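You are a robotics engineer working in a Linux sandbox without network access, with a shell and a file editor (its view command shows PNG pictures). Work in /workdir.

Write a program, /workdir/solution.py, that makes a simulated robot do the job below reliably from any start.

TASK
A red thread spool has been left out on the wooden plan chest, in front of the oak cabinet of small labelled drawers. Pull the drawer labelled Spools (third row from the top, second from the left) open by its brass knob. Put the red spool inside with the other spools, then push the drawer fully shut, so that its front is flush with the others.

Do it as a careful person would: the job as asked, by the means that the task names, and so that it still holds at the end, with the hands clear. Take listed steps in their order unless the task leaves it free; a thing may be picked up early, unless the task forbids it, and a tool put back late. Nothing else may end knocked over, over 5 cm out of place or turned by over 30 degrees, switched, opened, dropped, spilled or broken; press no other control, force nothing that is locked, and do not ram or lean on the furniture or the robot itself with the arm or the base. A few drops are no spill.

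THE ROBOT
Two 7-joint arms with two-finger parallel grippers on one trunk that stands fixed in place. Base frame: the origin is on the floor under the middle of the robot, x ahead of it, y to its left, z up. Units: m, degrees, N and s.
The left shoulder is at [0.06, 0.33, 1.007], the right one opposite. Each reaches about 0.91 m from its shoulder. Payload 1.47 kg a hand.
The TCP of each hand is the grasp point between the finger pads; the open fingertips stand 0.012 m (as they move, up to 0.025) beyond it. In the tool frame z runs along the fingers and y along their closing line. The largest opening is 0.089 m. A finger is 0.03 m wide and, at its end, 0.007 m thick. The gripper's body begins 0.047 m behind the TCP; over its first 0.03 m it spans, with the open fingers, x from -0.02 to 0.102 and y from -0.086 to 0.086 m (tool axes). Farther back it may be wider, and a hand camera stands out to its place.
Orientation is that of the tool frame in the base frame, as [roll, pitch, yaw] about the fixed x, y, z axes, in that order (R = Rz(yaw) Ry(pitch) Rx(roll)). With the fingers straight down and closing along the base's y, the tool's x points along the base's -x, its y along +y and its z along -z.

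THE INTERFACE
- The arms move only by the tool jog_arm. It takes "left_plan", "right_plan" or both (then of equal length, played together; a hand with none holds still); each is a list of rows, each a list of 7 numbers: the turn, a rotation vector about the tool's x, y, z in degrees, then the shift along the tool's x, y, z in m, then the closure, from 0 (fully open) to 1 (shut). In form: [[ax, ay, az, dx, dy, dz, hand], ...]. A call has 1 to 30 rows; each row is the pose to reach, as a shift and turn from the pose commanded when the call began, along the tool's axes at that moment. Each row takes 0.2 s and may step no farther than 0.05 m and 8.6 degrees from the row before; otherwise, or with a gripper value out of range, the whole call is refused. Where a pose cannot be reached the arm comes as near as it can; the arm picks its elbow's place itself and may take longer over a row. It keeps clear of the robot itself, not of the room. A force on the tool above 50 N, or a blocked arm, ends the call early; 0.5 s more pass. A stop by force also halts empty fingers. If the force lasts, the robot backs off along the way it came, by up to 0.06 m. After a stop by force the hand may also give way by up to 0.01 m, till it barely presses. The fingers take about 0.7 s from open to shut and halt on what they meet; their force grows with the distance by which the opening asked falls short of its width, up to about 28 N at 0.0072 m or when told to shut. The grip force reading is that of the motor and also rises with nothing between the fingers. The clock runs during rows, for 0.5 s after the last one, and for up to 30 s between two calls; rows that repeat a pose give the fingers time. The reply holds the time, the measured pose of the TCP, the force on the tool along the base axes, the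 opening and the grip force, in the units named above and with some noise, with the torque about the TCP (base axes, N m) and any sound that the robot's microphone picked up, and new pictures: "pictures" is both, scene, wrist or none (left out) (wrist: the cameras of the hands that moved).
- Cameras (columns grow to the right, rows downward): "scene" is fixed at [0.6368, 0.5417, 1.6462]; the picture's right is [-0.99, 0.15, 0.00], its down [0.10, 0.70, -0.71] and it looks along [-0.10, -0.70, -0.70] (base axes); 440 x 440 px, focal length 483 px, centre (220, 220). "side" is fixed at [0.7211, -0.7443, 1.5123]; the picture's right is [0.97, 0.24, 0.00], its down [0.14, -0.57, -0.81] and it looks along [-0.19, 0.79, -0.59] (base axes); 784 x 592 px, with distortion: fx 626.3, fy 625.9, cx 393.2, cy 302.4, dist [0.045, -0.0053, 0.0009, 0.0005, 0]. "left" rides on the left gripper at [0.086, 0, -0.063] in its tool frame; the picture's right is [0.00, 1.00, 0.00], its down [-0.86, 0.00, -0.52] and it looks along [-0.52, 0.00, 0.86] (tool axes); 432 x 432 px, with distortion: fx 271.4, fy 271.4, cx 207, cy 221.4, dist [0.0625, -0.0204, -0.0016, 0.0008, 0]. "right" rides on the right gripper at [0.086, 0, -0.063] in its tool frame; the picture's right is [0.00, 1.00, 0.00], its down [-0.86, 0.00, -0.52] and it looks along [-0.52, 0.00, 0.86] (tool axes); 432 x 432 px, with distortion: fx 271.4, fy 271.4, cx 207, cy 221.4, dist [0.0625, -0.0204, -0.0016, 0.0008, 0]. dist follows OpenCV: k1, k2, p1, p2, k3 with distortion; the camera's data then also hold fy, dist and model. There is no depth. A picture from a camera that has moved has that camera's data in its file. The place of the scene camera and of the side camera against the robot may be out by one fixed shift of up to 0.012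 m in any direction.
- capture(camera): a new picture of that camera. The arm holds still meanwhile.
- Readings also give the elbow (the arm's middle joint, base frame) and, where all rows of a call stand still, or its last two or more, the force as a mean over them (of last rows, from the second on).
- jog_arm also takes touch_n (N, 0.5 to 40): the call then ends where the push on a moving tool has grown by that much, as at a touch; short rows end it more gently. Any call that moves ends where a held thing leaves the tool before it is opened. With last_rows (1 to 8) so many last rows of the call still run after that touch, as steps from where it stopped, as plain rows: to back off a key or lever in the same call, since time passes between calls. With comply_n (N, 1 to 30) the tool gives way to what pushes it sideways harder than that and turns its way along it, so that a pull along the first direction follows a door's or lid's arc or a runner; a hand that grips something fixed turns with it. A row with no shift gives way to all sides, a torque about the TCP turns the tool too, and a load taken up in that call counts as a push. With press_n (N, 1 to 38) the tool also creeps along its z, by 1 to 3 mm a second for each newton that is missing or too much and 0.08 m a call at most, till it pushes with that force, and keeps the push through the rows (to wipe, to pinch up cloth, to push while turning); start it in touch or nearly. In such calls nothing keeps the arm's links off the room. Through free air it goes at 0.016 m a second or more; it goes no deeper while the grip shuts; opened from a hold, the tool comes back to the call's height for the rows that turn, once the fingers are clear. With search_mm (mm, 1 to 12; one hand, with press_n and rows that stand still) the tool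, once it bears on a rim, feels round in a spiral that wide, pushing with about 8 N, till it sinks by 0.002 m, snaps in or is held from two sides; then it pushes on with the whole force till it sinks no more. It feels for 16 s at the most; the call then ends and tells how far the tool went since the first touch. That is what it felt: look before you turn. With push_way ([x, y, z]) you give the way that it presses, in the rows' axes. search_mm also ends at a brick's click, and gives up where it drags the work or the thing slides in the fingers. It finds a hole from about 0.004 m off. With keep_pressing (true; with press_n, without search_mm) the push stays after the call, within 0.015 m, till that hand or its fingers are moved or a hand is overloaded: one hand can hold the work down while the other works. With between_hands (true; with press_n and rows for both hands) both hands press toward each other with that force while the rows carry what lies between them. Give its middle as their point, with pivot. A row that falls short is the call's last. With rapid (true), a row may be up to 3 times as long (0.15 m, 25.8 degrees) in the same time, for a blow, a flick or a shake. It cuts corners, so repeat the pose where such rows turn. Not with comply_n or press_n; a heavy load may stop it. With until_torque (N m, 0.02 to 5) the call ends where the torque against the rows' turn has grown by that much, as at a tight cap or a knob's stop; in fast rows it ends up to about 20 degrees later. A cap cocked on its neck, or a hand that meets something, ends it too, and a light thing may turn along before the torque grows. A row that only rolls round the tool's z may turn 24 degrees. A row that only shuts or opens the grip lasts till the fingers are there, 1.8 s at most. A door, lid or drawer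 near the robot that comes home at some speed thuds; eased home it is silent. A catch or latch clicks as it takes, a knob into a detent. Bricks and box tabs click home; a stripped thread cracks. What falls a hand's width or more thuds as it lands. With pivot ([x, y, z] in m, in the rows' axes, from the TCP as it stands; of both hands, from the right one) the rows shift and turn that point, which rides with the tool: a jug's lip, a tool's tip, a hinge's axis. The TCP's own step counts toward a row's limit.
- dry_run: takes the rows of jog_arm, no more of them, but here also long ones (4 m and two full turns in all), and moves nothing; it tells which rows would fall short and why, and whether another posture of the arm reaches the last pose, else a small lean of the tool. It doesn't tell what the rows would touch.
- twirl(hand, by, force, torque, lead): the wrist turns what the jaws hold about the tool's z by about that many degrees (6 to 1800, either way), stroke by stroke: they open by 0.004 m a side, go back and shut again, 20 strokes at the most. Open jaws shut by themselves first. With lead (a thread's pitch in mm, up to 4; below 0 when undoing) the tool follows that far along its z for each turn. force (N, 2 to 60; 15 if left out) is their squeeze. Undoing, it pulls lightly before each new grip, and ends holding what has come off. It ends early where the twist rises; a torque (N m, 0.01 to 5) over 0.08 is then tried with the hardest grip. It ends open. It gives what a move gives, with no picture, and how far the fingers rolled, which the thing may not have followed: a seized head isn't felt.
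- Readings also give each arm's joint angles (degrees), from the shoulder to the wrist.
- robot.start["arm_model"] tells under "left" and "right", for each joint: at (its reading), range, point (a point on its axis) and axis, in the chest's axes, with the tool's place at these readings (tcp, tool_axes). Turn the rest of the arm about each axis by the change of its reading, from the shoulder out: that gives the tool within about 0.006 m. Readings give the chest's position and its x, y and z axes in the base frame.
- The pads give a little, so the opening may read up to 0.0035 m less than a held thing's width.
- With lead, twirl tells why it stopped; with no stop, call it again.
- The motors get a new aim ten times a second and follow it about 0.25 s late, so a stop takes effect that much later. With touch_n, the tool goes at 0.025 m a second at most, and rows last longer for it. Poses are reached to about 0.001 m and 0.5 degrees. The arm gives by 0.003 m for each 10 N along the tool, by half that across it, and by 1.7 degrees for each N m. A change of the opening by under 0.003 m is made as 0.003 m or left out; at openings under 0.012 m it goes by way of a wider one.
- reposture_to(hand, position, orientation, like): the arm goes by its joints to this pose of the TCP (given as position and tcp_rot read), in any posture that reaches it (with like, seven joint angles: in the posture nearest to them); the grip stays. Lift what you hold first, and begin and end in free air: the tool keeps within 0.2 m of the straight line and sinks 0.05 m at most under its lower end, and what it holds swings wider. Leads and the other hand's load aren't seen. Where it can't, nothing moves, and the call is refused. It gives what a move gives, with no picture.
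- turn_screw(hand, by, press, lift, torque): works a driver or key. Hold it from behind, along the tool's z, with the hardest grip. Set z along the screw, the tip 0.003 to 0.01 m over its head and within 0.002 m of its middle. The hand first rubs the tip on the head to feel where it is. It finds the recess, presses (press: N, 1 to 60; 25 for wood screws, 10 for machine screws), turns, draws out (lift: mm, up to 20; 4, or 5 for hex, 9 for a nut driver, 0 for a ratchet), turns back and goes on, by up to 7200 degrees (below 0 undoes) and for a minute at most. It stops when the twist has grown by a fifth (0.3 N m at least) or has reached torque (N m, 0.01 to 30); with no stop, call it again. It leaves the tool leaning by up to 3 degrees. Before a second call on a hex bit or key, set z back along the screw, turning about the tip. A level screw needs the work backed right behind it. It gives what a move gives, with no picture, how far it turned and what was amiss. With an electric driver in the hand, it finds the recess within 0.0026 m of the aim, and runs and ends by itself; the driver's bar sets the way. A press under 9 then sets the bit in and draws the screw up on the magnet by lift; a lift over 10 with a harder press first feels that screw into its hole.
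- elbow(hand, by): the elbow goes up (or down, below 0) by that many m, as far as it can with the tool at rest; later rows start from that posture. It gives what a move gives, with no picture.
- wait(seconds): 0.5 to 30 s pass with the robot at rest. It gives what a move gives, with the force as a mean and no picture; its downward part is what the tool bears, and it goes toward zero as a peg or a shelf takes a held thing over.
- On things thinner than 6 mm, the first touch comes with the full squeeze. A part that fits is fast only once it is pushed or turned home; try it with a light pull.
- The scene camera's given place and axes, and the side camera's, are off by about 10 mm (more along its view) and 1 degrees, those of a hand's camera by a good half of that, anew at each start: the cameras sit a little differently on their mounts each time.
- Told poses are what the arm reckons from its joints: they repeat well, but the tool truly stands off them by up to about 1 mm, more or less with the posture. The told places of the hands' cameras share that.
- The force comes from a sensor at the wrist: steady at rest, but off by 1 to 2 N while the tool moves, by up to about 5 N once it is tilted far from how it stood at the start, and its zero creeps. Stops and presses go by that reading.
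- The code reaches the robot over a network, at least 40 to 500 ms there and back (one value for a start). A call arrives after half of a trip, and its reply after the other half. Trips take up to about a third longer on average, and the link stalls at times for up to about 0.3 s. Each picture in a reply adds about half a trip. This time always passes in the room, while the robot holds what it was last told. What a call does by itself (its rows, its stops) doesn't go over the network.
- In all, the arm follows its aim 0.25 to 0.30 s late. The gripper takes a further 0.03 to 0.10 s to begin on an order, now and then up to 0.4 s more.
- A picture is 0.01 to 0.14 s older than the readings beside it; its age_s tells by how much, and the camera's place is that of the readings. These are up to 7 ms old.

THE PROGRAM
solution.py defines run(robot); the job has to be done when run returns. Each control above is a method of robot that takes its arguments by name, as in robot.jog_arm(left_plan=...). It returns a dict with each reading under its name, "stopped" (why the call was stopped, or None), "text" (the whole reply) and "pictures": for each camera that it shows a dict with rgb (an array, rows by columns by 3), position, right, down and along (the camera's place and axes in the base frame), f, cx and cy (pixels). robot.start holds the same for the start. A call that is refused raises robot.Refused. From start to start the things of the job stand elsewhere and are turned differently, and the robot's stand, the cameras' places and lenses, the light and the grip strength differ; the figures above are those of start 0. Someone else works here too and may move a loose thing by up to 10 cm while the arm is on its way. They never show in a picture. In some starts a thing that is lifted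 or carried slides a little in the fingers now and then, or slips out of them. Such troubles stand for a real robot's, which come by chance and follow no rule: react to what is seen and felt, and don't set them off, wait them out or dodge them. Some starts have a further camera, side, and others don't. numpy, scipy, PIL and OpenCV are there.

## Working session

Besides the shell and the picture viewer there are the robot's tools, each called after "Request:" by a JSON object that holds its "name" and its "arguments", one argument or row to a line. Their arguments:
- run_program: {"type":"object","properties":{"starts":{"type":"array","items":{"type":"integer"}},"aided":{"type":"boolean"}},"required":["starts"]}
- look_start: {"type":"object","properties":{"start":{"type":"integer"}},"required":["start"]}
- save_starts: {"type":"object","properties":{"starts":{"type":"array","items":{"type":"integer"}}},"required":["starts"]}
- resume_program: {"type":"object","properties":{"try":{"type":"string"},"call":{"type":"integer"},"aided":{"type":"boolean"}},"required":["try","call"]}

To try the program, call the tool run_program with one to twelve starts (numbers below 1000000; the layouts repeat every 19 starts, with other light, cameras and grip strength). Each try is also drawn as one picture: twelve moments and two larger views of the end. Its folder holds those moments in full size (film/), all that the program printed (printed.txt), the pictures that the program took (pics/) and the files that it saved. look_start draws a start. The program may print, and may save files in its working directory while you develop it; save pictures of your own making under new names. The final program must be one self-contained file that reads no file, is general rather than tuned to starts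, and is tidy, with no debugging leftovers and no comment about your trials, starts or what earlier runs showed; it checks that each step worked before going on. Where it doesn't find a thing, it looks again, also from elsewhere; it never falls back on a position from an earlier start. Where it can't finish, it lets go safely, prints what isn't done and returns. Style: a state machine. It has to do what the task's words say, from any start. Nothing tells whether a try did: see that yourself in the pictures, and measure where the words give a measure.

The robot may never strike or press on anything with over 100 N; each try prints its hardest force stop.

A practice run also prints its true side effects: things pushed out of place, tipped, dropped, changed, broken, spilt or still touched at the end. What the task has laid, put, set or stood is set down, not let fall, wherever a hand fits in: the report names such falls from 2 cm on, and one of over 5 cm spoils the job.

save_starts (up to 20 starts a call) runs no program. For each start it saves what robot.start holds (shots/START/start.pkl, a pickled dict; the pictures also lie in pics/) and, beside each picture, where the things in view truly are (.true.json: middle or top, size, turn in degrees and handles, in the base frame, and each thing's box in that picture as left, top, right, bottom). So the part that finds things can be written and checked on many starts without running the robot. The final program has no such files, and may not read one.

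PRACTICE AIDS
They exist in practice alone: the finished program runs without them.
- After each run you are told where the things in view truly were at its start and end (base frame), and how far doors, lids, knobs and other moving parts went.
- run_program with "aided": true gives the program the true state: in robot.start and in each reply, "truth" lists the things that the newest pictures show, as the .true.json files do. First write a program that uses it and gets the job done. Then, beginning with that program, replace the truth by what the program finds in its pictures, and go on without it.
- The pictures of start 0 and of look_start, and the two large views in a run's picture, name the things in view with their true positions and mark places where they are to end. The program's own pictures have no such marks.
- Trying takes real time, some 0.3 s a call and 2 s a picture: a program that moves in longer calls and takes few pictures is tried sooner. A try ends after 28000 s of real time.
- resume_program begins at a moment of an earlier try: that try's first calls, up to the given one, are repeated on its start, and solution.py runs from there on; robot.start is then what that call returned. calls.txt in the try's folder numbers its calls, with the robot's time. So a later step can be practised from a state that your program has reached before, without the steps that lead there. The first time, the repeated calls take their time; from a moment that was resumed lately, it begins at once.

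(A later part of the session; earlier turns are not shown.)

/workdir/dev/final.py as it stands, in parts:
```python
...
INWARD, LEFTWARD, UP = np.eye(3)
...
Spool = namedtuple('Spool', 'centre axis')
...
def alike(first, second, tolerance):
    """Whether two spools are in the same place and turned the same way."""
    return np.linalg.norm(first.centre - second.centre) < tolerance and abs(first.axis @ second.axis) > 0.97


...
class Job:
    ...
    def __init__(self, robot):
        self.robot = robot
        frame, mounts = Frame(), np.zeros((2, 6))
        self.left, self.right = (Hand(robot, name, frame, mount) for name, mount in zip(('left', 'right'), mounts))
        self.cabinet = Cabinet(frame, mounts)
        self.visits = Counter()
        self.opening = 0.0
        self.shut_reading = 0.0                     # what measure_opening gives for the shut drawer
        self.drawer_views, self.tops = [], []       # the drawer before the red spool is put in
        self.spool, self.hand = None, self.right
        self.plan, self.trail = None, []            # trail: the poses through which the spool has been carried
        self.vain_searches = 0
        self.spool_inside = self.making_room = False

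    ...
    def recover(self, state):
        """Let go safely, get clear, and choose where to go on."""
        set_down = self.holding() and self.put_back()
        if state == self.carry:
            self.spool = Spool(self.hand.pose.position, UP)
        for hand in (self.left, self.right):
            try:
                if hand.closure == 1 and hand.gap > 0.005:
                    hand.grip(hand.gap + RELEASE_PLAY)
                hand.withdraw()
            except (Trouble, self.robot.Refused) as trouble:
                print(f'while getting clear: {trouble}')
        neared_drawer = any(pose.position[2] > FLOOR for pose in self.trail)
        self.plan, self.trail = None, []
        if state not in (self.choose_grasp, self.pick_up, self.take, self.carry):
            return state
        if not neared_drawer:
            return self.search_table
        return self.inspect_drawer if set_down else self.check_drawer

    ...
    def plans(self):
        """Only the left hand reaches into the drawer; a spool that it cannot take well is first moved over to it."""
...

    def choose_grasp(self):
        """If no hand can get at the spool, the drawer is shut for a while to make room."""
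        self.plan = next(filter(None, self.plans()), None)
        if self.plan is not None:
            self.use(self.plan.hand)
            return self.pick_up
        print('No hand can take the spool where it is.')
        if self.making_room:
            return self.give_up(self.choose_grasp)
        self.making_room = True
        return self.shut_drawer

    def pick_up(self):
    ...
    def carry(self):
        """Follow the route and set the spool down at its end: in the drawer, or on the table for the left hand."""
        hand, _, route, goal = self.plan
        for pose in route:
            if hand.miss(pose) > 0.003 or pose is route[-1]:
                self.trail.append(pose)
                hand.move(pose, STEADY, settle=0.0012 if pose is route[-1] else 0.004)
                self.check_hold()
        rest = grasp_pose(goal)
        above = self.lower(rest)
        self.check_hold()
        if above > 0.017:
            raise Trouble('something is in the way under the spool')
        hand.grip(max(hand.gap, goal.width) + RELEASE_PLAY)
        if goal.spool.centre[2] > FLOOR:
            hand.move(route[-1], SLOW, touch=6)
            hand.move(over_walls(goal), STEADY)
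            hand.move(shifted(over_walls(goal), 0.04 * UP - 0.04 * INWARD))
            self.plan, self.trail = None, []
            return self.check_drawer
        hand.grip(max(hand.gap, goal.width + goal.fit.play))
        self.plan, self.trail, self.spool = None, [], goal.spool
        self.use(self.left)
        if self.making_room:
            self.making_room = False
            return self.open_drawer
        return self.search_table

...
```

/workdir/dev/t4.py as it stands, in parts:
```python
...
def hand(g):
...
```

Request:
{"name": "run_program", "arguments": {
  "starts": [302,318,319,328,329,305,320,321],
  "aided": true
}}

```text
start 302: the program ran to its end; ended at 474 s after 257 calls; force stops 0; side effects: none; picture: runs/014_start302/film.png
truly, at the start (base frame, m): spools drawer middle [0.933, 0.173, 0.897], slid to 0.0 (shut 0.0, open 0.21); thread spool middle [0.719, -0.15, 0.758], turned 0.0 degrees
truly, at the end (base frame, m): spools drawer middle [0.933, 0.173, 0.897], slid to 0.0 (shut 0.0, open 0.21); thread spool middle [0.918, 0.132, 0.888], turned 179.0 degrees; bunch of keys middle [0.659, 0.33, 0.743], turned 30.0 degrees; chalk drawer middle [0.933, 0.173, 1.012], slid to 0.0 (shut 0.0, open 0.21); slides drawer middle [0.933, 0.173, 1.127], slid to 0.0 (shut 0.0, open 0.21); stamps drawer middle [0.933, 0.327, 1.012], slid to 0.0 (shut 0.0, open 0.21); bulbs drawer middle [0.933, 0.018, 1.012], slid to 0.0 (shut 0.0, open 0.21); coins drawer middle [0.933, 0.327, 1.127], slid to 0.0 (shut 0.0, open 0.21); keys drawer middle [0.933, 0.018, 1.127], slid to 0.0 (shut 0.0, open 0.21); corks drawer middle [0.933, 0.327, 0.897], slid to 0.0 (shut 0.0, open 0.21); clips drawer middle [0.933, 0.018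, 0.897], slid to 0.0 (shut 0.0, open 0.21); pebbles drawer middle [0.933, 0.173, 0.782], slid to 0.0 (shut 0.0, open 0.21); bag with stamps middle [0.63, -0.42, 0.74], its own corners [[0.559, -0.489, 0.74], [0.708, -0.481, 0.74], [0.701, -0.351, 0.74], [0.552, -0.359, 0.74]], 100% lying open
truly, parts that move: spools drawer slides from 0 (shut) to 210 (open) mm: 0 at the start, 0 to 206.1 on the way, 0 at the end; chalk drawer slides from 0 (shut) to 210 (open) mm: 0 at the start, 0 to 0 on the way, 0 at the end; clips drawer slides from 0 (shut) to 210 (open) mm: 0 at the start, 0 to 0 on the way, 0 at the end; bulbs drawer slides from 0 (shut) to 210 (open) mm: 0 at the start, 0 to 0 on the way, 0 at the end; corks drawer slides from 0 (shut) to 210 (open) mm: 0 at the start, 0 to 0 on the way, 0 at the end; stamps drawer slides from 0 (shut) to 210 (open) mm: 0 at the start, 0 to 0 on the way, 0 at the end; pebbles drawer slides from 0 (shut) to 210 (open) mm: 0 at the start, 0 to 0 on the way, 0 at the end; slides drawer slides from 0 (shut) to 210 (open) mm: 0 at the start, 0 to 0 on the way, 0 at the end
r took [-0.105 -0.323 -0.185] up az 15 lean 25 (0.004, 0.03)
r took [-0.15  -0.302 -0.185] up az 18 lean 25 (0.004, 0.03)
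calibrate: the fingers did not get the spool
r took [-0.15  -0.235 -0.189] LYING az 72 lean 25 (0.004, 0.03)
r took [-0.149 -0.301 -0.189] LYING az 18 lean 25 (0.004, 0.03)
r took [-0.175 -0.285 -0.189] LYING az -3 lean 62 (-0.007, 0.012)
staged
r took [-0.015 -0.311 -0.189] LYING az 3 lean 62 (0.004, 0.03)
r took [-0.148 -0.227 -0.189] LYING az 21 lean 20 (0.004, 0.03)
l took [-0.149 -0.226 -0.189] LYING az -12 lean 30 (0.004, 0.03)
Done: the red spool is in the Spools drawer, and the drawer is shut.

start 318: the program ran to its end; ended at 322 s after 181 calls; force stops 0; side effects: none; picture: runs/014_start318/film.png
truly, at the start (base frame, m): spools drawer middle [0.933, 0.073, 0.897], slid to 0.0 (shut 0.0, open 0.21); thread spool middle [0.679, -0.25, 0.758], turned 0.0 degrees
truly, at the end (base frame, m): spools drawer middle [0.933, 0.073, 0.897], slid to -0.0 (shut 0.0, open 0.21); thread spool middle [0.919, 0.034, 0.888], turned 5.0 degrees; bunch of keys middle [0.619, 0.23, 0.743], turned 30.0 degrees; chalk drawer middle [0.933, 0.073, 1.012], slid to 0.0 (shut 0.0, open 0.21); slides drawer middle [0.933, 0.073, 1.127], slid to 0.0 (shut 0.0, open 0.21); bulbs drawer middle [0.933, -0.082, 1.012], slid to 0.0 (shut 0.0, open 0.21); stamps drawer middle [0.933, 0.228, 1.012], slid to 0.0 (shut 0.0, open 0.21); keys drawer middle [0.933, -0.082, 1.127], slid to 0.0 (shut 0.0, open 0.21); coins drawer middle [0.933, 0.228, 1.127], slid to 0.0 (shut 0.0, open 0.21); clips drawer middle [0.933, -0.082, 0.897], slid to 0.0 (shut 0.0, open 0.21); corks drawer middle [0.933, 0.228, 0.897], slid to 0.0 (shut 0.0, open 0.21); pebbles drawer middle [0.933, 0.073, 0.782], slid to 0.0 (shut 0.0, open 0.21)
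truly, parts that move: spools drawer slides from 0 (shut) to 210 (open) mm: 0 at the start, 0 to 206.6 on the way, -0 at the end; chalk drawer slides from 0 (shut) to 210 (open) mm: 0 at the start, 0 to 0 on the way, 0 at the end; corks drawer slides from 0 (shut) to 210 (open) mm: 0 at the start, 0 to 0 on the way, 0 at the end; stamps drawer slides from 0 (shut) to 210 (open) mm: 0 at the start, 0 to 0 on the way, 0 at the end; clips drawer slides from 0 (shut) to 210 (open) mm: 0 at the start, 0 to 0 on the way, 0 at the end; bulbs drawer slides from 0 (shut) to 210 (open) mm: 0 at the start, 0 to 0 on the way, 0 at the end; pebbles drawer slides from 0 (shut) to 210 (open) mm: 0 at the start, 0 to 0 on the way, 0 at the end; slides drawer slides from 0 (shut) to 210 (open) mm: 0 at the start, 0 to 0 on the way, 0 at the end
staged
r took [-0.149 -0.375 -0.185] up az 2 lean 25 (0.004, 0.03)
l took [-0.15  -0.225 -0.185] up az -18 lean 30 (0.004, 0.03)
carry: the spool has slipped out of the fingers
pick_up: the left hand does not reach its aim
pick_up: the left hand does not reach its aim
l took [-0.075 -0.264 -0.189] LYING az -18 lean 62 (0.004, 0.03)
l took [-0.151 -0.226 -0.189] LYING az -21 lean 30 (0.004, 0.03)
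Done: the red spool is in the Spools drawer, and the drawer is shut.

start 319: the program ran to its end; ended at 349 s after 183 calls; force stops 0; side effects: none; picture: runs/014_start319/film.png
truly, at the start (base frame, m): spools drawer middle [0.933, 0.173, 0.897], slid to 0.0 (shut 0.0, open 0.21); thread spool middle [0.703, -0.15, 0.758], turned 0.0 degrees
truly, at the end (base frame, m): spools drawer middle [0.933, 0.173, 0.897], slid to 0.0 (shut 0.0, open 0.21); thread spool middle [0.92, 0.137, 0.888], turned -175.0 degrees; bunch of keys middle [0.643, 0.33, 0.743], turned 30.0 degrees; chalk drawer middle [0.933, 0.173, 1.012], slid to 0.0 (shut 0.0, open 0.21); slides drawer middle [0.933, 0.173, 1.127], slid to 0.0 (shut 0.0, open 0.21); bulbs drawer middle [0.933, 0.018, 1.012], slid to 0.0 (shut 0.0, open 0.21); stamps drawer middle [0.933, 0.327, 1.012], slid to 0.0 (shut 0.0, open 0.21); keys drawer middle [0.933, 0.018, 1.127], slid to 0.0 (shut 0.0, open 0.21); coins drawer middle [0.933, 0.327, 1.127], slid to 0.0 (shut 0.0, open 0.21); clips drawer middle [0.933, 0.018, 0.897], slid to 0.0 (shut 0.0, open 0.21); corks drawer middle [0.933, 0.327, 0.897], slid to 0.0 (shut 0.0, open 0.21); pebbles drawer middle [0.933, 0.173, 0.782], slid to 0.0 (shut 0.0, open 0.21); bag with stamps middle [0.63, -0.42, 0.74], its own corners [[0.559, -0.489, 0.74], [0.708, -0.481, 0.74], [0.701, -0.351, 0.74], [0.552, -0.359, 0.74]], 100% lying open
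truly, parts that move: spools drawer slides from 0 (shut) to 210 (open) mm: 0 at the start, 0 to 206.8 on the way, 0 at the end; chalk drawer slides from 0 (shut) to 210 (open) mm: 0 at the start, 0 to 0 on the way, 0 at the end; corks drawer slides from 0 (shut) to 210 (open) mm: 0 at the start, 0 to 0 on the way, 0 at the end; stamps drawer slides from 0 (shut) to 210 (open) mm: 0 at the start, 0 to 0 on the way, 0 at the end; clips drawer slides from 0 (shut) to 210 (open) mm: 0 at the start, 0 to 0 on the way, 0 at the end; bulbs drawer slides from 0 (shut) to 210 (open) mm: 0 at the start, 0 to 0 on the way, 0 at the end; pebbles drawer slides from 0 (shut) to 210 (open) mm: 0 at the start, 0 to 0 on the way, 0 at the end; slides drawer slides from 0 (shut) to 210 (open) mm: 0 at the start, 0 to 0 on the way, 0 at the end
staged
l took [-0.121 -0.322 -0.185] up az -37 lean 30 (0.004, 0.03)
carry: the spool has slipped out of the fingers
take: the fingers did not get the spool
No hand can take the spool where it is.
r took [-0.085 -0.058 -0.189] LYING az 6 lean 30 (0.004, 0.03)
l took [-0.149 -0.224 -0.189] LYING az -6 lean 30 (0.004, 0.03)
Done: the red spool is in the Spools drawer, and the drawer is shut.

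start 328: the program ran to its end; ended at 381 s after 211 calls; force stops 0; side effects: none; picture: runs/014_start328/film.png
truly, at the start (base frame, m): spools drawer middle [0.933, 0.073, 0.897], slid to 0.0 (shut 0.0, open 0.21); thread spool middle [0.715, -0.25, 0.758], turned 0.0 degrees
truly, at the end (base frame, m): spools drawer middle [0.933, 0.073, 0.897], slid to 0.0 (shut 0.0, open 0.21); thread spool middle [0.921, 0.037, 0.888], turned -175.0 degrees; bunch of keys middle [0.655, 0.23, 0.743], turned 30.0 degrees; chalk drawer middle [0.933, 0.073, 1.012], slid to 0.0 (shut 0.0, open 0.21); slides drawer middle [0.933, 0.073, 1.127], slid to 0.0 (shut 0.0, open 0.21); bulbs drawer middle [0.933, -0.082, 1.012], slid to 0.0 (shut 0.0, open 0.21); stamps drawer middle [0.933, 0.228, 1.012], slid to 0.0 (shut 0.0, open 0.21); keys drawer middle [0.933, -0.082, 1.127], slid to 0.0 (shut 0.0, open 0.21); coins drawer middle [0.933, 0.228, 1.127], slid to 0.0 (shut 0.0, open 0.21); clips drawer middle [0.933, -0.082, 0.897], slid to 0.0 (shut 0.0, open 0.21); corks drawer middle [0.933, 0.228, 0.897], slid to 0.0 (shut 0.0, open 0.21); pebbles drawer middle [0.933, 0.073, 0.782], slid to 0.0 (shut 0.0, open 0.21)
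truly, parts that move: spools drawer slides from 0 (shut) to 210 (open) mm: 0 at the start, 0 to 206.9 on the way, 0 at the end; chalk drawer slides from 0 (shut) to 210 (open) mm: 0 at the start, 0 to 0 on the way, 0 at the end; corks drawer slides from 0 (shut) to 210 (open) mm: 0 at the start, 0 to 0 on the way, 0 at the end; clips drawer slides from 0 (shut) to 210 (open) mm: 0 at the start, 0 to 0 on the way, 0 at the end; stamps drawer slides from 0 (shut) to 210 (open) mm: 0 at the start, 0 to 0 on the way, 0 at the end; bulbs drawer slides from 0 (shut) to 210 (open) mm: 0 at the start, 0 to 0 on the way, 0 at the end; pebbles drawer slides from 0 (shut) to 210 (open) mm: 0 at the start, 0 to 0 on the way, 0 at the end; slides drawer slides from 0 (shut) to 210 (open) mm: 0 at the start, 0 to 0 on the way, 0 at the end
staged
r took [-0.109 -0.324 -0.185] up az 7 lean 25 (0.004, 0.03)
l took [-0.151 -0.224 -0.185] up az -18 lean 30 (0.004, 0.03)
carry: the spool has slipped out of the fingers
No hand can take the spool where it is.
r took [-0.022 -0.265 -0.189] LYING az 15 lean 62 (-0.002, 0.012)
r took [-0.144 -0.222 -0.189] LYING az 24 lean 20 (0.004, 0.03)
l took [-0.15  -0.227 -0.189] LYING az -21 lean 30 (0.004, 0.03)
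Done: the red spool is in the Spools drawer, and the drawer is shut.

start 329: the program ran to its end; ended at 311 s after 166 calls; force stops 0; side effects: none; picture: runs/014_start329/film.png
truly, at the start (base frame, m): spools drawer middle [0.983, 0.123, 0.897], slid to 0.0 (shut 0.0, open 0.21); thread spool middle [0.727, -0.2, 0.758], turned 0.0 degrees
truly, at the end (base frame, m): spools drawer middle [0.983, 0.123, 0.897], slid to -0.0 (shut 0.0, open 0.21); thread spool middle [0.973, 0.089, 0.888], turned -169.0 degrees; bunch of keys middle [0.667, 0.28, 0.743], turned 30.0 degrees; chalk drawer middle [0.983, 0.123, 1.012], slid to 0.0 (shut 0.0, open 0.21); slides drawer middle [0.983, 0.123, 1.127], slid to 0.0 (shut 0.0, open 0.21); bulbs drawer middle [0.983, -0.032, 1.012], slid to 0.0 (shut 0.0, open 0.21); stamps drawer middle [0.983, 0.277, 1.012], slid to 0.0 (shut 0.0, open 0.21); keys drawer middle [0.983, -0.032, 1.127], slid to 0.0 (shut 0.0, open 0.21); coins drawer middle [0.983, 0.277, 1.127], slid to 0.0 (shut 0.0, open 0.21); clips drawer middle [0.983, -0.032, 0.897], slid to 0.0 (shut 0.0, open 0.21); corks drawer middle [0.983, 0.277, 0.897], slid to 0.0 (shut 0.0, open 0.21); pebbles drawer middle [0.983, 0.123, 0.782], slid to 0.0 (shut 0.0, open 0.21)
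truly, parts that move: spools drawer slides from 0 (shut) to 210 (open) mm: 0 at the start, 0 to 207.2 on the way, -0 at the end; chalk drawer slides from 0 (shut) to 210 (open) mm: 0 at the start, 0 to 0 on the way, 0 at the end; corks drawer slides from 0 (shut) to 210 (open) mm: 0 at the start, 0 to 0 on the way, 0 at the end; stamps drawer slides from 0 (shut) to 210 (open) mm: 0 at the start, 0 to 0 on the way, 0 at the end; clips drawer slides from 0 (shut) to 210 (open) mm: 0 at the start, 0 to 0 on the way, 0 at the end; bulbs drawer slides from 0 (shut) to 210 (open) mm: 0 at the start, 0 to 0 on the way, 0 at the end; pebbles drawer slides from 0 (shut) to 210 (open) mm: 0 at the start, 0 to 0 on the way, 0 at the end; slides drawer slides from 0 (shut) to 210 (open) mm: 0 at the start, 0 to 0 on the way, 0 at the end
staged
l took [-0.234 -0.299 -0.185] up az -41 lean 30 (0.004, 0.03)
carry: the spool has slipped out of the fingers
take: the right hand does not reach its aim
r took [-0.018 -0.254 -0.189] LYING az 30 lean 55 (-0.002, 0.012)
l took [-0.154 -0.224 -0.189] LYING az -6 lean 30 (0.004, 0.03)
Done: the red spool is in the Spools drawer, and the drawer is shut.

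start 305: the program ran to its end; ended at 204 s after 99 calls; force stops 0; side effects: spool was dropped, not set down; thread spool was let fall 9 cm into its place; picture: runs/014_start305/film.png
truly, at the start (base frame, m): spools drawer middle [0.983, 0.123, 0.897], slid to 0.0 (shut 0.0, open 0.21); thread spool middle [0.766, -0.2, 0.758], turned 0.0 degrees
truly, at the end (base frame, m): spools drawer middle [0.983, 0.123, 0.897], slid to -0.0 (shut 0.0, open 0.21); thread spool middle [0.959, 0.094, 0.888], turned 51.0 degrees; bunch of keys middle [0.706, 0.28, 0.743], turned 30.0 degrees; chalk drawer middle [0.983, 0.123, 1.012], slid to 0.0 (shut 0.0, open 0.21); slides drawer middle [0.983, 0.123, 1.127], slid to 0.0 (shut 0.0, open 0.21); bulbs drawer middle [0.983, -0.032, 1.012], slid to 0.0 (shut 0.0, open 0.21); stamps drawer middle [0.983, 0.277, 1.012], slid to 0.0 (shut 0.0, open 0.21); keys drawer middle [0.983, -0.032, 1.127], slid to 0.0 (shut 0.0, open 0.21); coins drawer middle [0.983, 0.277, 1.127], slid to 0.0 (shut 0.0, open 0.21); clips drawer middle [0.983, -0.032, 0.897], slid to 0.0 (shut 0.0, open 0.21); corks drawer middle [0.983, 0.277, 0.897], slid to 0.0 (shut 0.0, open 0.21); pebbles drawer middle [0.983, 0.123, 0.782], slid to 0.0 (shut 0.0, open 0.21)
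truly, parts that move: spools drawer slides from 0 (shut) to 210 (open) mm: 0 at the start, 0 to 206.6 on the way, -0 at the end; chalk drawer slides from 0 (shut) to 210 (open) mm: 0 at the start, 0 to 0 on the way, 0 at the end; corks drawer slides from 0 (shut) to 210 (open) mm: 0 at the start, 0 to 0 on the way, 0 at the end; clips drawer slides from 0 (shut) to 210 (open) mm: 0 at the start, 0 to 0 on the way, 0 at the end; stamps drawer slides from 0 (shut) to 210 (open) mm: 0 at the start, 0 to 0 on the way, 0 at the end; bulbs drawer slides from 0 (shut) to 210 (open) mm: 0 at the start, 0 to 0 on the way, 0 at the end; pebbles drawer slides from 0 (shut) to 210 (open) mm: 0 at the start, 0 to 0 on the way, 0 at the end; slides drawer slides from 0 (shut) to 210 (open) mm: 0 at the start, 0 to 0 on the way, 0 at the end
staged
r took [-0.109 -0.321 -0.185] up az 10 lean 25 (0.004, 0.03)
l took [-0.11  -0.179 -0.185] up az 11 lean 30 (0.004, 0.03)
carry: the spool has slipped out of the fingers
Done: the red spool is in the Spools drawer, and the drawer is shut.

start 320: the program ran to its end; ended at 403 s after 196 calls; force stops 0; side effects: none; picture: runs/014_start320/film.png
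truly, at the start (base frame, m): spools drawer middle [0.983, 0.123, 0.897], slid to 0.0 (shut 0.0, open 0.21); thread spool middle [0.723, -0.2, 0.758], turned 0.0 degrees
truly, at the end (base frame, m): spools drawer middle [0.983, 0.123, 0.897], slid to 0.0 (shut 0.0, open 0.21); thread spool middle [0.972, 0.088, 0.893], turned -40.0 degrees; bunch of keys middle [0.663, 0.28, 0.743], turned 30.0 degrees; chalk drawer middle [0.983, 0.123, 1.012], slid to 0.0 (shut 0.0, open 0.21); slides drawer middle [0.983, 0.123, 1.127], slid to 0.0 (shut 0.0, open 0.21); stamps drawer middle [0.983, 0.277, 1.012], slid to 0.0 (shut 0.0, open 0.21); bulbs drawer middle [0.983, -0.032, 1.012], slid to 0.0 (shut 0.0, open 0.21); coins drawer middle [0.983, 0.277, 1.127], slid to 0.0 (shut 0.0, open 0.21); keys drawer middle [0.983, -0.032, 1.127], slid to 0.0 (shut 0.0, open 0.21); corks drawer middle [0.983, 0.277, 0.897], slid to 0.0 (shut 0.0, open 0.21); clips drawer middle [0.983, -0.032, 0.897], slid to 0.0 (shut 0.0, open 0.21); pebbles drawer middle [0.983, 0.123, 0.782], slid to 0.0 (shut 0.0, open 0.21)
truly, parts that move: spools drawer slides from 0 (shut) to 210 (open) mm: 0 at the start, 0 to 207.4 on the way, 0 at the end; chalk drawer slides from 0 (shut) to 210 (open) mm: 0 at the start, 0 to 0 on the way, 0 at the end; clips drawer slides from 0 (shut) to 210 (open) mm: 0 at the start, 0 to 0 on the way, 0 at the end; corks drawer slides from 0 (shut) to 210 (open) mm: 0 at the start, 0 to 0 on the way, 0 at the end; bulbs drawer slides from 0 (shut) to 210 (open) mm: 0 at the start, 0 to 0 on the way, 0 at the end; pebbles drawer slides from 0 (shut) to 210 (open) mm: 0 at the start, 0 to 0 on the way, 0 at the end; stamps drawer slides from 0 (shut) to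 210 (open) mm: 0 at the start, 0 to 0 on the way, 0 at the end; slides drawer slides from 0 (shut) to 210 (open) mm: 0 at the start, 0 to 0 on the way, 0 at the end
r took [-0.151 -0.324 -0.185] up az 11 lean 25 (0.004, 0.03)
l took [-0.183 -0.269 -0.185] up az -37 lean 25 (0.004, 0.03)
staged
No hand can take the spool where it is.
r took [-0.12  -0.03  -0.185] up az 31 lean 25 (0.004, 0.03)
l took [-0.15  -0.225 -0.185] up az -33 lean 30 (0.004, 0.03)
Done: the red spool is in the Spools drawer, and the drawer is shut.

start 321: the program ran to its end; ended at 418 s after 208 calls; force stops 0; side effects: none; picture: runs/014_start321/film.png
truly, at the start (base frame, m): spools drawer middle [0.933, 0.173, 0.897], slid to 0.0 (shut 0.0, open 0.21); thread spool middle [0.719, -0.15, 0.758], turned 0.0 degrees
truly, at the end (base frame, m): spools drawer middle [0.933, 0.173, 0.897], slid to -0.0 (shut 0.0, open 0.21); thread spool middle [0.919, 0.139, 0.893], turned -49.0 degrees; bunch of keys middle [0.659, 0.33, 0.743], turned 30.0 degrees; chalk drawer middle [0.933, 0.173, 1.012], slid to 0.0 (shut 0.0, open 0.21); slides drawer middle [0.933, 0.173, 1.127], slid to 0.0 (shut 0.0, open 0.21); stamps drawer middle [0.933, 0.327, 1.012], slid to 0.0 (shut 0.0, open 0.21); bulbs drawer middle [0.933, 0.018, 1.012], slid to 0.0 (shut 0.0, open 0.21); coins drawer middle [0.933, 0.327, 1.127], slid to 0.0 (shut 0.0, open 0.21); keys drawer middle [0.933, 0.018, 1.127], slid to 0.0 (shut 0.0, open 0.21); corks drawer middle [0.933, 0.327, 0.897], slid to 0.0 (shut 0.0, open 0.21); clips drawer middle [0.933, 0.018, 0.897], slid to 0.0 (shut 0.0, open 0.21); pebbles drawer middle [0.933, 0.173, 0.782], slid to 0.0 (shut 0.0, open 0.21); bag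 with stamps middle [0.63, -0.42, 0.74], its own corners [[0.559, -0.489, 0.74], [0.708, -0.481, 0.74], [0.701, -0.351, 0.74], [0.552, -0.359, 0.74]], 100% lying open
truly, parts that move: spools drawer slides from 0 (shut) to 210 (open) mm: 0 at the start, 0 to 206.8 on the way, -0 at the end; chalk drawer slides from 0 (shut) to 210 (open) mm: 0 at the start, 0 to 0 on the way, 0 at the end; corks drawer slides from 0 (shut) to 210 (open) mm: 0 at the start, 0 to 0 on the way, 0 at the end; stamps drawer slides from 0 (shut) to 210 (open) mm: 0 at the start, 0 to 0 on the way, 0 at the end; pebbles drawer slides from 0 (shut) to 210 (open) mm: 0 at the start, 0 to 0 on the way, 0 at the end; clips drawer slides from 0 (shut) to 210 (open) mm: 0 at the start, 0 to 0 on the way, 0 at the end; bulbs drawer slides from 0 (shut) to 210 (open) mm: 0 at the start, 0 to 0 on the way, 0 at the end; slides drawer slides from 0 (shut) to 210 (open) mm: 0 at the start, 0 to 0 on the way, 0 at the end
r took [-0.068 -0.386 -0.185] up az 10 lean 30 (0.004, 0.03)
l took [-0.15  -0.199 -0.185] up az -30 lean 25 (0.004, 0.03)
staged
No hand can take the spool where it is.
l took [-0.11   0.071 -0.185] up az -7 lean 25 (0.004, 0.03)
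l took [-0.15  -0.224 -0.185] up az -32 lean 30 (0.004, 0.03)
Done: the red spool is in the Spools drawer, and the drawer is shut.
```

```bash
cd /workdir; cp dev/final.py solution.py; cat dev/lg.sh; grep -n "^#" runs/014_start318/log.txt | cut -c1-200 | sed -n 18,70p
```

```text
#!/bin/bash
# lg.sh run from to [width]
awk -v a=$2 -v b=$3 '!/^#/{t=$1+0} t>=a && t<=b' runs/$1/log.txt | sed -E 's/ \[-?1[0-9]{2}\.[0-9], / [/; s/Spool\(centre=array//; s/, axis=array//; s/Grasp\(spool=//; s/F\[[^]]*\] //; s/([0-9]\.[0-9]{3})[0-9]+/\1/g; s/ +/ /g; s/\[\(0.*\)\]//' | cut -c1-${4:-130}
40:# truth [-0.1447 -0.3214 -0.1839] yaw 0.0 tilt 0
41:# tops 8 []
43:# truth [-0.1447 -0.3214 -0.1839] yaw 0.0 tilt 0
44:# tops 7 []
46:# truth [-0.1447 -0.3214 -0.1839] yaw 0.0 tilt 0
47:# tops 8 []
48:# search_table
51:# truth [-0.1447 -0.3214 -0.1839] yaw 0.0 tilt 0
52:# seen Spool(centre=array([-0.1426, -0.3195, -0.185 ]), axis=array([0., 0., 1.])) 0.9476878643035889
53:# choose_grasp
54:# pick_up Grasp(spool=Spool(centre=array([-0.1426, -0.3195, -0.185 ]), axis=array([0., 0., 1.])), azimuth=7.416170503668185, lean=25, width=0.028, fit=Fit(depth=0.004, play=0.03))
58:# truth [-0.1447 -0.3214 -0.1839] yaw 0.0 tilt 0
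59:# seen Spool(centre=array([-0.1432, -0.3202, -0.185 ]), axis=array([0., 0., 1.])) 0.9548607468605042
61:# truth [-0.1497 -0.3763 -0.1839] yaw -2.0 tilt 0
62:# seen None 0.6502171158790588
63:# search_table
69:# truth [-0.1497 -0.3763 -0.1839] yaw -2.0 tilt 0
70:# seen Spool(centre=array([-0.1472, -0.3749, -0.185 ]), axis=array([0., 0., 1.])) 0.9485961198806763
71:# choose_grasp
72:# pick_up Grasp(spool=Spool(centre=array([-0.1472, -0.3749, -0.185 ]), axis=array([0., 0., 1.])), azimuth=2.368123966118827, lean=25, width=0.028, fit=Fit(depth=0.004, play=0.03))
76:# truth [-0.1497 -0.3763 -0.1839] yaw -2.0 tilt 0
77:# seen Spool(centre=array([-0.1485, -0.375 , -0.185 ]), axis=array([0., 0., 1.])) 0.9533571004867554
79:# truth [-0.1497 -0.3763 -0.1839] yaw -2.0 tilt 0
80:# seen Spool(centre=array([-0.1491, -0.375 , -0.185 ]), axis=array([0., 0., 1.])) 0.9600381851196289
81:# take
84:# carry
87:# lower
89:# above 0.00022676947308922224
96:# search_table
98:# truth [-0.1495 -0.2243 -0.1839] yaw 14.0 tilt 0
99:# seen Spool(centre=array([-0.1492, -0.2256, -0.185 ]), axis=array([0., 0., 1.])) 0.957109272480011
100:# choose_grasp
101:# pick_up Grasp(spool=Spool(centre=array([-0.1492, -0.2256, -0.185 ]), axis=array([0., 0., 1.])), azimuth=-18.33467526503881, lean=30, width=0.028, fit=Fit(depth=0.004, play=0.03))
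105:# truth [-0.1495 -0.2243 -0.1839] yaw 14.0 tilt 0
106:# seen Spool(centre=array([-0.149, -0.225, -0.185]), axis=array([0., 0., 1.])) 0.8970608115196228
108:# truth [-0.1495 -0.2243 -0.1839] yaw 14.0 tilt 0
109:# seen Spool(centre=array([-0.1496, -0.2248, -0.185 ]), axis=array([0., 0., 1.])) 0.9035441875457764
110:# take
118:# recover
122:# check_drawer
125:# truth [-0.0736 -0.2635 -0.1889] yaw 66.0 tilt 90
126:# tops 8 []
127:# red 0.04434814
129:# truth [-0.0736 -0.2635 -0.1889] yaw 66.0 tilt 90
130:# tops 7 []
131:# red 0.07758597
133:# truth [-0.0736 -0.2635 -0.1889] yaw 66.0 tilt 90
134:# tops 8 []
135:# red 0.032582328
136:# search_table
140:# truth [-0.0736 -0.2635 -0.1889] yaw 66.0 tilt 90
141:# seen Spool(centre=array([-0.0742, -0.2631, -0.189 ]), axis=array([-0.891,  0.454,  0.   ])) 0.9227935671806335
142:# choose_grasp
```

```bash
cd /workdir; grep -n "^#" runs/014_start319/log.txt | cut -c1-200 | sed -n 12,60p
```

```text
22:# opening 0.0001534573893611224
30:# open_drawer
31:# face_drawer
34:# truth [-0.1197 -0.3227 -0.1843] yaw 0.0 tilt 0
35:# opening 0.20710465107649434
36:# inspect_drawer
40:# truth [-0.1197 -0.3227 -0.1843] yaw 0.0 tilt 0
41:# tops 8 []
43:# truth [-0.1197 -0.3227 -0.1843] yaw 0.0 tilt 0
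44:# tops 8 []
45:# search_table
48:# truth [-0.1197 -0.3227 -0.1843] yaw 0.0 tilt 0
49:# seen Spool(centre=array([-0.1194, -0.3227, -0.185 ]), axis=array([0., 0., 1.])) 0.9513155817985535
50:# choose_grasp
52:# pick_up Grasp(spool=Spool(centre=array([-0.1194, -0.3227, -0.185 ]), axis=array([0., 0., 1.])), azimuth=-36.76569582173448, lean=30, width=0.028, fit=Fit(depth=0.004, play=0.03))
56:# truth [-0.1197 -0.3227 -0.1843] yaw 0.0 tilt 0
57:# seen Spool(centre=array([-0.1199, -0.3223, -0.185 ]), axis=array([0., 0., 1.])) 0.8857805132865906
59:# truth [-0.1197 -0.3227 -0.1843] yaw 0.0 tilt 0
60:# seen Spool(centre=array([-0.1209, -0.3216, -0.185 ]), axis=array([0., 0., 1.])) 0.9083494544029236
61:# take
70:# recover
74:# check_drawer
77:# truth [-0.1005 -0.0697 -0.1893] yaw -94.0 tilt 90
78:# tops 8 []
79:# red 0.029835606
81:# truth [-0.1005 -0.0697 -0.1893] yaw -94.0 tilt 90
82:# tops 8 []
83:# red 0.012798668
84:# search_table
86:# truth [-0.1005 -0.0697 -0.1893] yaw -94.0 tilt 90
87:# seen None 0
90:# truth [-0.1005 -0.0697 -0.1893] yaw -94.0 tilt 90
91:# seen Spool(centre=array([-0.1015, -0.0692, -0.189 ]), axis=array([ 0.9945, -0.1045,  0.    ])) 0.9514098763465881
92:# choose_grasp
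93:# pick_up Grasp(spool=Spool(centre=array([-0.1015, -0.0692, -0.189 ]), axis=array([ 0.866, -0.5  ,  0.   ])), azimuth=59.999999999999986, lean=62, width=0.036, fit=Fit(depth=-0.002, play=0.03))
98:# truth [-0.1005 -0.0697 -0.1893] yaw -94.0 tilt 90
99:# seen Spool(centre=array([-0.1011, -0.0712, -0.189 ]), axis=array([ 0.9945, -0.1045,  0.    ])) 0.9288424849510193
101:# truth [-0.1005 -0.0697 -0.1893] yaw -94.0 tilt 90
102:# seen Spool(centre=array([-0.1014, -0.0717, -0.189 ]), axis=array([ 0.9986, -0.0523,  0.    ])) 0.8183121681213379
103:# take
107:# recover
111:# search_table
115:# truth [-0.0835 -0.0567 -0.1893] yaw -84.0 tilt 90
116:# seen Spool(centre=array([-0.0844, -0.0567, -0.189 ]), axis=array([0.9945, 0.1045, 0.    ])) 0.8547398447990417
117:# choose_grasp
118:# shut_drawer
119:# face_drawer
125:# truth [-0.0835 -0.0567 -0.1893] yaw -84.0 tilt 90
126:# opening 0.20706117914320654
```

```bash
cd /workdir; sed -n 142,185p runs/014_start318/log.txt | cut -c1-230; echo; sed -n 93,110p runs/014_start319/log.txt | cut -c1-230
```

```text
# choose_grasp
# pick_up Grasp(spool=Spool(centre=array([-0.0742, -0.2631, -0.189 ]), axis=array([-0.9659,  0.2588,  0.    ])), azimuth=-15.000000000000028, lean=55, width=0.028, fit=Fit(depth=0.004, play=0.03))
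161.6 repo left [-0.275  -0.2096  0.0996] [178.6, -80.0, -13.5] F[0.3, 0.5, -0.4] g0.0888 q[ 37  40  34  98  56 -67 -51] ez1.20  
162.6 jog left [-0.2736 -0.2095  0.1007] [-178.7, -79.9, -16.1] F[0.1, 0.7, -0.3] g0.0888 q[ 38  40  34  97  56 -67 -52] ez1.20  
164.3 grip left [-0.2736 -0.2095  0.1007] [-178.7, -79.9, -16.1] F[0.2, 0.7, -0.3] g0.058 q[ 38  40  34  97  56 -67 -52] ez1.20  
166.6 jog left [-0.226  -0.2219 -0.1157] [-180.0, -55.1, -15.1] F[0.5, 0.5, -0.3] g0.058 q[ 39  62  32  75  71 -50 -67] ez1.10  
# truth [-0.0736 -0.2635 -0.1889] yaw 66.0 tilt 90
# seen Spool(centre=array([-0.0748, -0.2636, -0.189 ]), axis=array([-0.891,  0.454,  0.   ])) 0.9502325654029846
169.0 jog left [-0.1708 -0.238  -0.1331] [-180.0, -55.1, -15.0] F[0.3, 0.5, -0.2] g0.058 q[  46   83   34   29   87  -46 -101] ez1.00  SHORT
169.8 jog left [-0.1706 -0.2381 -0.133 ] [-179.9, -55.1, -15.1] F[0.2, 0.5, 0.0] g0.058 q[  46   83   34   29   87  -46 -100] ez1.00  SHORT
# recover
171.5 jog left [-0.2058 -0.2277 -0.1072] [-180.0, -55.1, -15.1] F[0.2, 0.5, -0.2] g0.058 q[ 40  65  30  66  76 -48 -75] ez1.09  
173.2 jog left [-0.3084 -0.2015 -0.0761] [180.0, -55.2, -15.1] F[0.0, 0.6, -0.1] g0.058 q[ 38  48  34  99  71 -56 -54] ez1.17  
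175.2 jog left [-0.3555 -0.1893  0.1006] [-179.3, -79.9, -15.7] F[0.4, 0.7, -0.2] g0.058 q[ 40  32  36 113  61 -74 -44] ez1.23  
# search_table
176.7 grip left [-0.3554 -0.1893  0.1005] [-179.3, -79.9, -15.7] F[0.6, 0.7, -0.4] g0.0888 q[ 40  32  36 113  61 -74 -44] ez1.23  
179.5 repo left [-0.2576 -0.124   0.0995] [179.8, -37.2, -36.9] F[0.1, 0.0, -0.6] g0.0888 q[ 32   7   5 112  -1  24   1] ez1.29  
180.5 jog left [-0.2578 -0.1251  0.1005] [-179.7, -36.9, -37.2] F[0.0, 0.5, -0.1] g0.0888 q[ 33   7   5 112  -2  24   2] ez1.29  
# truth [-0.0736 -0.2635 -0.1889] yaw 66.0 tilt 90
# seen Spool(centre=array([-0.0743, -0.2638, -0.189 ]), axis=array([-0.891,  0.454,  0.   ])) 0.8816526532173157
# choose_grasp
# pick_up Grasp(spool=Spool(centre=array([-0.0743, -0.2638, -0.189 ]), axis=array([-0.9659,  0.2588,  0.    ])), azimuth=-15.000000000000021, lean=55, width=0.028, fit=Fit(depth=0.004, play=0.03))
184.3 repo left [-0.2746 -0.2102  0.1   ] [-179.9, -80.0, -15.2] F[0.1, 0.8, -0.2] g0.0888 q[ 38  40  34  98  56 -67 -51] ez1.20  
185.3 jog left [-0.2746 -0.2101  0.1   ] [-179.8, -80.0, -14.7] F[0.1, 0.6, -0.1] g0.0888 q[ 38  41  34  97  56 -67 -52] ez1.20  
186.8 grip left [-0.2745 -0.2101  0.1001] [-179.8, -80.0, -14.7] F[0.0, 0.7, -0.3] g0.058 q[ 38  41  34  97  56 -67 -52] ez1.20  
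189.1 jog left [-0.2268 -0.223  -0.1158] [179.9, -55.0, -15.0] F[0.3, 0.4, -0.3] g0.058 q[ 39  63  32  75  71 -50 -68] ez1.10  
# truth [-0.0736 -0.2635 -0.1889] yaw 66.0 tilt 90
# seen Spool(centre=array([-0.0748, -0.2636, -0.189 ]), axis=array([-0.891,  0.454,  0.   ])) 0.9456666111946106
191.6 jog left [-0.1705 -0.238  -0.1335] [179.9, -55.0, -15.0] F[0.1, 0.3, 0.0] g0.058 q[  46   84   34   27   88  -46 -103] ez1.00  SHORT
192.4 jog left [-0.1705 -0.238  -0.1334] [179.9, -55.1, -15.0] F[0.0, 0.5, -0.3] g0.058 q[  46   84   34   27   88  -46 -102] ez1.00  SHORT
# recover
194.1 jog left [-0.2057 -0.2281 -0.1066] [179.9, -55.1, -15.0] F[0.1, 0.4, -0.2] g0.058 q[ 42  64  26  66  80 -46 -74] ez1.09  
195.7 jog left [-0.3084 -0.2011 -0.0765] [179.9, -55.1, -15.0] F[0.1, 0.4, -0.5] g0.058 q[ 42  46  29 100  73 -54 -53] ez1.18  
197.8 jog left [-0.3555 -0.1875  0.0999] [-179.9, -79.9, -15.0] F[0.2, 0.6, -0.2] g0.058 q[ 45  30  30 114  62 -72 -42] ez1.24  
# search_table
199.5 grip left [-0.3554 -0.1875  0.0999] [-179.9, -80.0, -15.0] F[0.1, 0.5, -0.3] g0.0888 q[ 45  30  30 114  62 -72 -42] ez1.24  
202.2 repo left [-0.2573 -0.1241  0.0996] [180.0, -36.9, -37.0] F[-0.2, 0.0, -0.2] g0.0888 q[ 33   7   5 112  -1  24   1] ez1.29  
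203.2 jog left [-0.2586 -0.125   0.1   ] [180.0, -36.9, -37.0] F[-0.1, 0.4, -0.4] g0.0888 q[ 33   7   5 112  -2  24   1] ez1.29  
# truth [-0.0736 -0.2635 -0.1889] yaw 66.0 tilt 90
# seen Spool(centre=array([-0.074 , -0.2633, -0.189 ]), axis=array([-0.866,  0.5  ,  0.   ])) 0.8875693082809448
# choose_grasp
# pick_up Grasp(spool=Spool(centre=array([-0.074 , -0.2633, -0.189 ]), axis=array([-0.9511,  0.309 ,  0.    ])), azimuth=-18.000000000000007, lean=62, width=0.028, fit=Fit(depth=0.004, play=0.03))
207.0 repo left [-0.2782 -0.1969  0.0999] [180.0, -80.1, -17.9] F[0.1, 0.7, -0.3] g0.0888 q[ 31  38  39 105  51 -67 -48] ez1.21  
208.0 jog left [-0.2785 -0.1972  0.1   ] [179.9, -80.1, -17.9] F[0.0, 0.9, -0.1] g0.0888 q[ 31  38  39 105  51 -67 -48] ez1.21  

# pick_up Grasp(spool=Spool(centre=array([-0.1015, -0.0692, -0.189 ]), axis=array([ 0.866, -0.5  ,  0.   ])), azimuth=59.999999999999986, lean=62, width=0.036, fit=Fit(depth=-0.002, play=0.03))
110.0 repo right [-0.2114 -0.2596  0.1014] [-179.7, -80.0, 59.7] F[0.3, 1.0, -0.2] g0.0888 q[ 21  31 -25 110 -67 -73  44] ez1.23  
111.0 jog right [-0.2118 -0.2608  0.0997] [-179.7, -80.0, 59.7] F[0.4, 1.0, 0.2] g0.0888 q[ 21  31 -25 110 -67 -73  43] ez1.23  
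113.4 grip right [-0.2119 -0.2605  0.0989] [-179.7, -80.0, 59.7] F[0.3, 1.1, 0.2] g0.066 q[ 21  31 -25 110 -67 -73  43] ez1.23  
115.6 jog right [-0.1871 -0.2169 -0.128 ] [179.7, -62.0, 60.2] F[0.1, 0.8, 0.1] g0.066 q[ 24  56 -22  99 -62 -62  37] ez1.13  
# truth [-0.1005 -0.0697 -0.1893] yaw -94.0 tilt 90
# seen Spool(centre=array([-0.1011, -0.0712, -0.189 ]), axis=array([ 0.9945, -0.1045,  0.    ])) 0.9288424849510193
118.3 jog right [-0.132  -0.1248 -0.1532] [-179.9, -62.1, 60.1] F[0.1, 0.8, 0.2] g0.066 q[ 23  70 -16  69 -68 -49  52] ez1.06  
# truth [-0.1005 -0.0697 -0.1893] yaw -94.0 tilt 90
# seen Spool(centre=array([-0.1014, -0.0717, -0.189 ]), axis=array([ 0.9986, -0.0523,  0.    ])) 0.8183121681213379
# take
120.3 jog right [-0.1321 -0.1248 -0.1532] [-179.9, -62.1, 60.1] F[-0.1, 0.8, 0.2] g0.066 q[ 23  70 -16  69 -68 -49  52] ez1.06  
125.8 jog right [-0.1124 -0.0914 -0.1753] [-179.9, -62.1, 60.1] F[0.2, 0.7, -0.2] g0.066 q[ 22  84 -14  42 -78 -43  68] ez0.99  
127.6 grip right [-0.1127 -0.0912 -0.1755] [180.0, -61.7, 60.0] F[0.2, 0.8, -0.1] g0.0 q[ 22  83 -14  44 -78 -43  68] ez0.99  
# recover
129.2 jog right [-0.1328 -0.1266 -0.1534] [179.9, -61.7, 60.0] F[0.1, 1.0, 0.1] g0.0 q[ 23  69 -15  70 -68 -48  51] ez1.06  
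130.8 jog right [-0.1863 -0.2188 -0.1292] [180.0, -61.7, 59.9] F[0.1, 0.9, 0.2] g0.0 q[ 22  55 -20  99 -64 -60  36] ez1.13  
133.0 jog right [-0.2125 -0.2627  0.1008] [-179.0, -80.1, 59.1] F[0.2, 1.3, -0.2] g0.0 q[ 20  31 -24 110 -67 -72  43] ez1.23  
```

```bash
cd /workdir; python3 - <<'E'
s=open('dev/final.py').read()
def rep(a,b):
    global s
    assert s.count(a)==1,(a,s.count(a))
    s=s.replace(a,b)
rep("""        self.vain_searches = 0
        self.spool_inside""","""        self.failed = []                            # plans whose grasp has failed since the spool was last carried
        self.vain_searches = 0
        self.spool_inside""")
rep("""        if state == self.carry:
            self.spool = Spool(self.hand.pose.position, UP)
""","""        if state == self.carry:
            self.spool = Spool(self.hand.pose.position, UP)
        elif state in (self.pick_up, self.take):
            self.failed.append(self.plan)
""")
rep("""    def choose_grasp(self):
        \"\"\"If no hand can get at the spool, the drawer is shut for a while to make room.\"\"\"
        self.plan = next(filter(None, self.plans()), None)
""","""    def has_failed(self, plan):
        return any(old.hand is plan.hand and old.grasp.lean == plan.grasp.lean
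                   and alike(old.grasp.spool, plan.grasp.spool, 0.01) for old in self.failed)

    def choose_grasp(self):
        \"\"\"If no hand can get at the spool, the drawer is shut for a while to make room.\"\"\"
        self.plan = next((plan for plan in self.plans() if plan is not None and not self.has_failed(plan)), None)
""")
rep("""        self.making_room = True
        return self.shut_drawer
""","""        self.making_room, self.failed = True, []
        return self.shut_drawer
""")
rep("""        hand, _, route, goal = self.plan
        for pose in route:
            if hand.miss""","""        hand, _, route, goal = self.plan
        self.failed = []
        for pose in route:
            if hand.miss""")
open('dev/final.py','w').write(s)
E
awk 'length>120' dev/final.py; cat dev/final.py dev/logh.py > solution.py; python3 -c "import ast;ast.parse(open('solution.py').read())"
```

```text
(no output)
```

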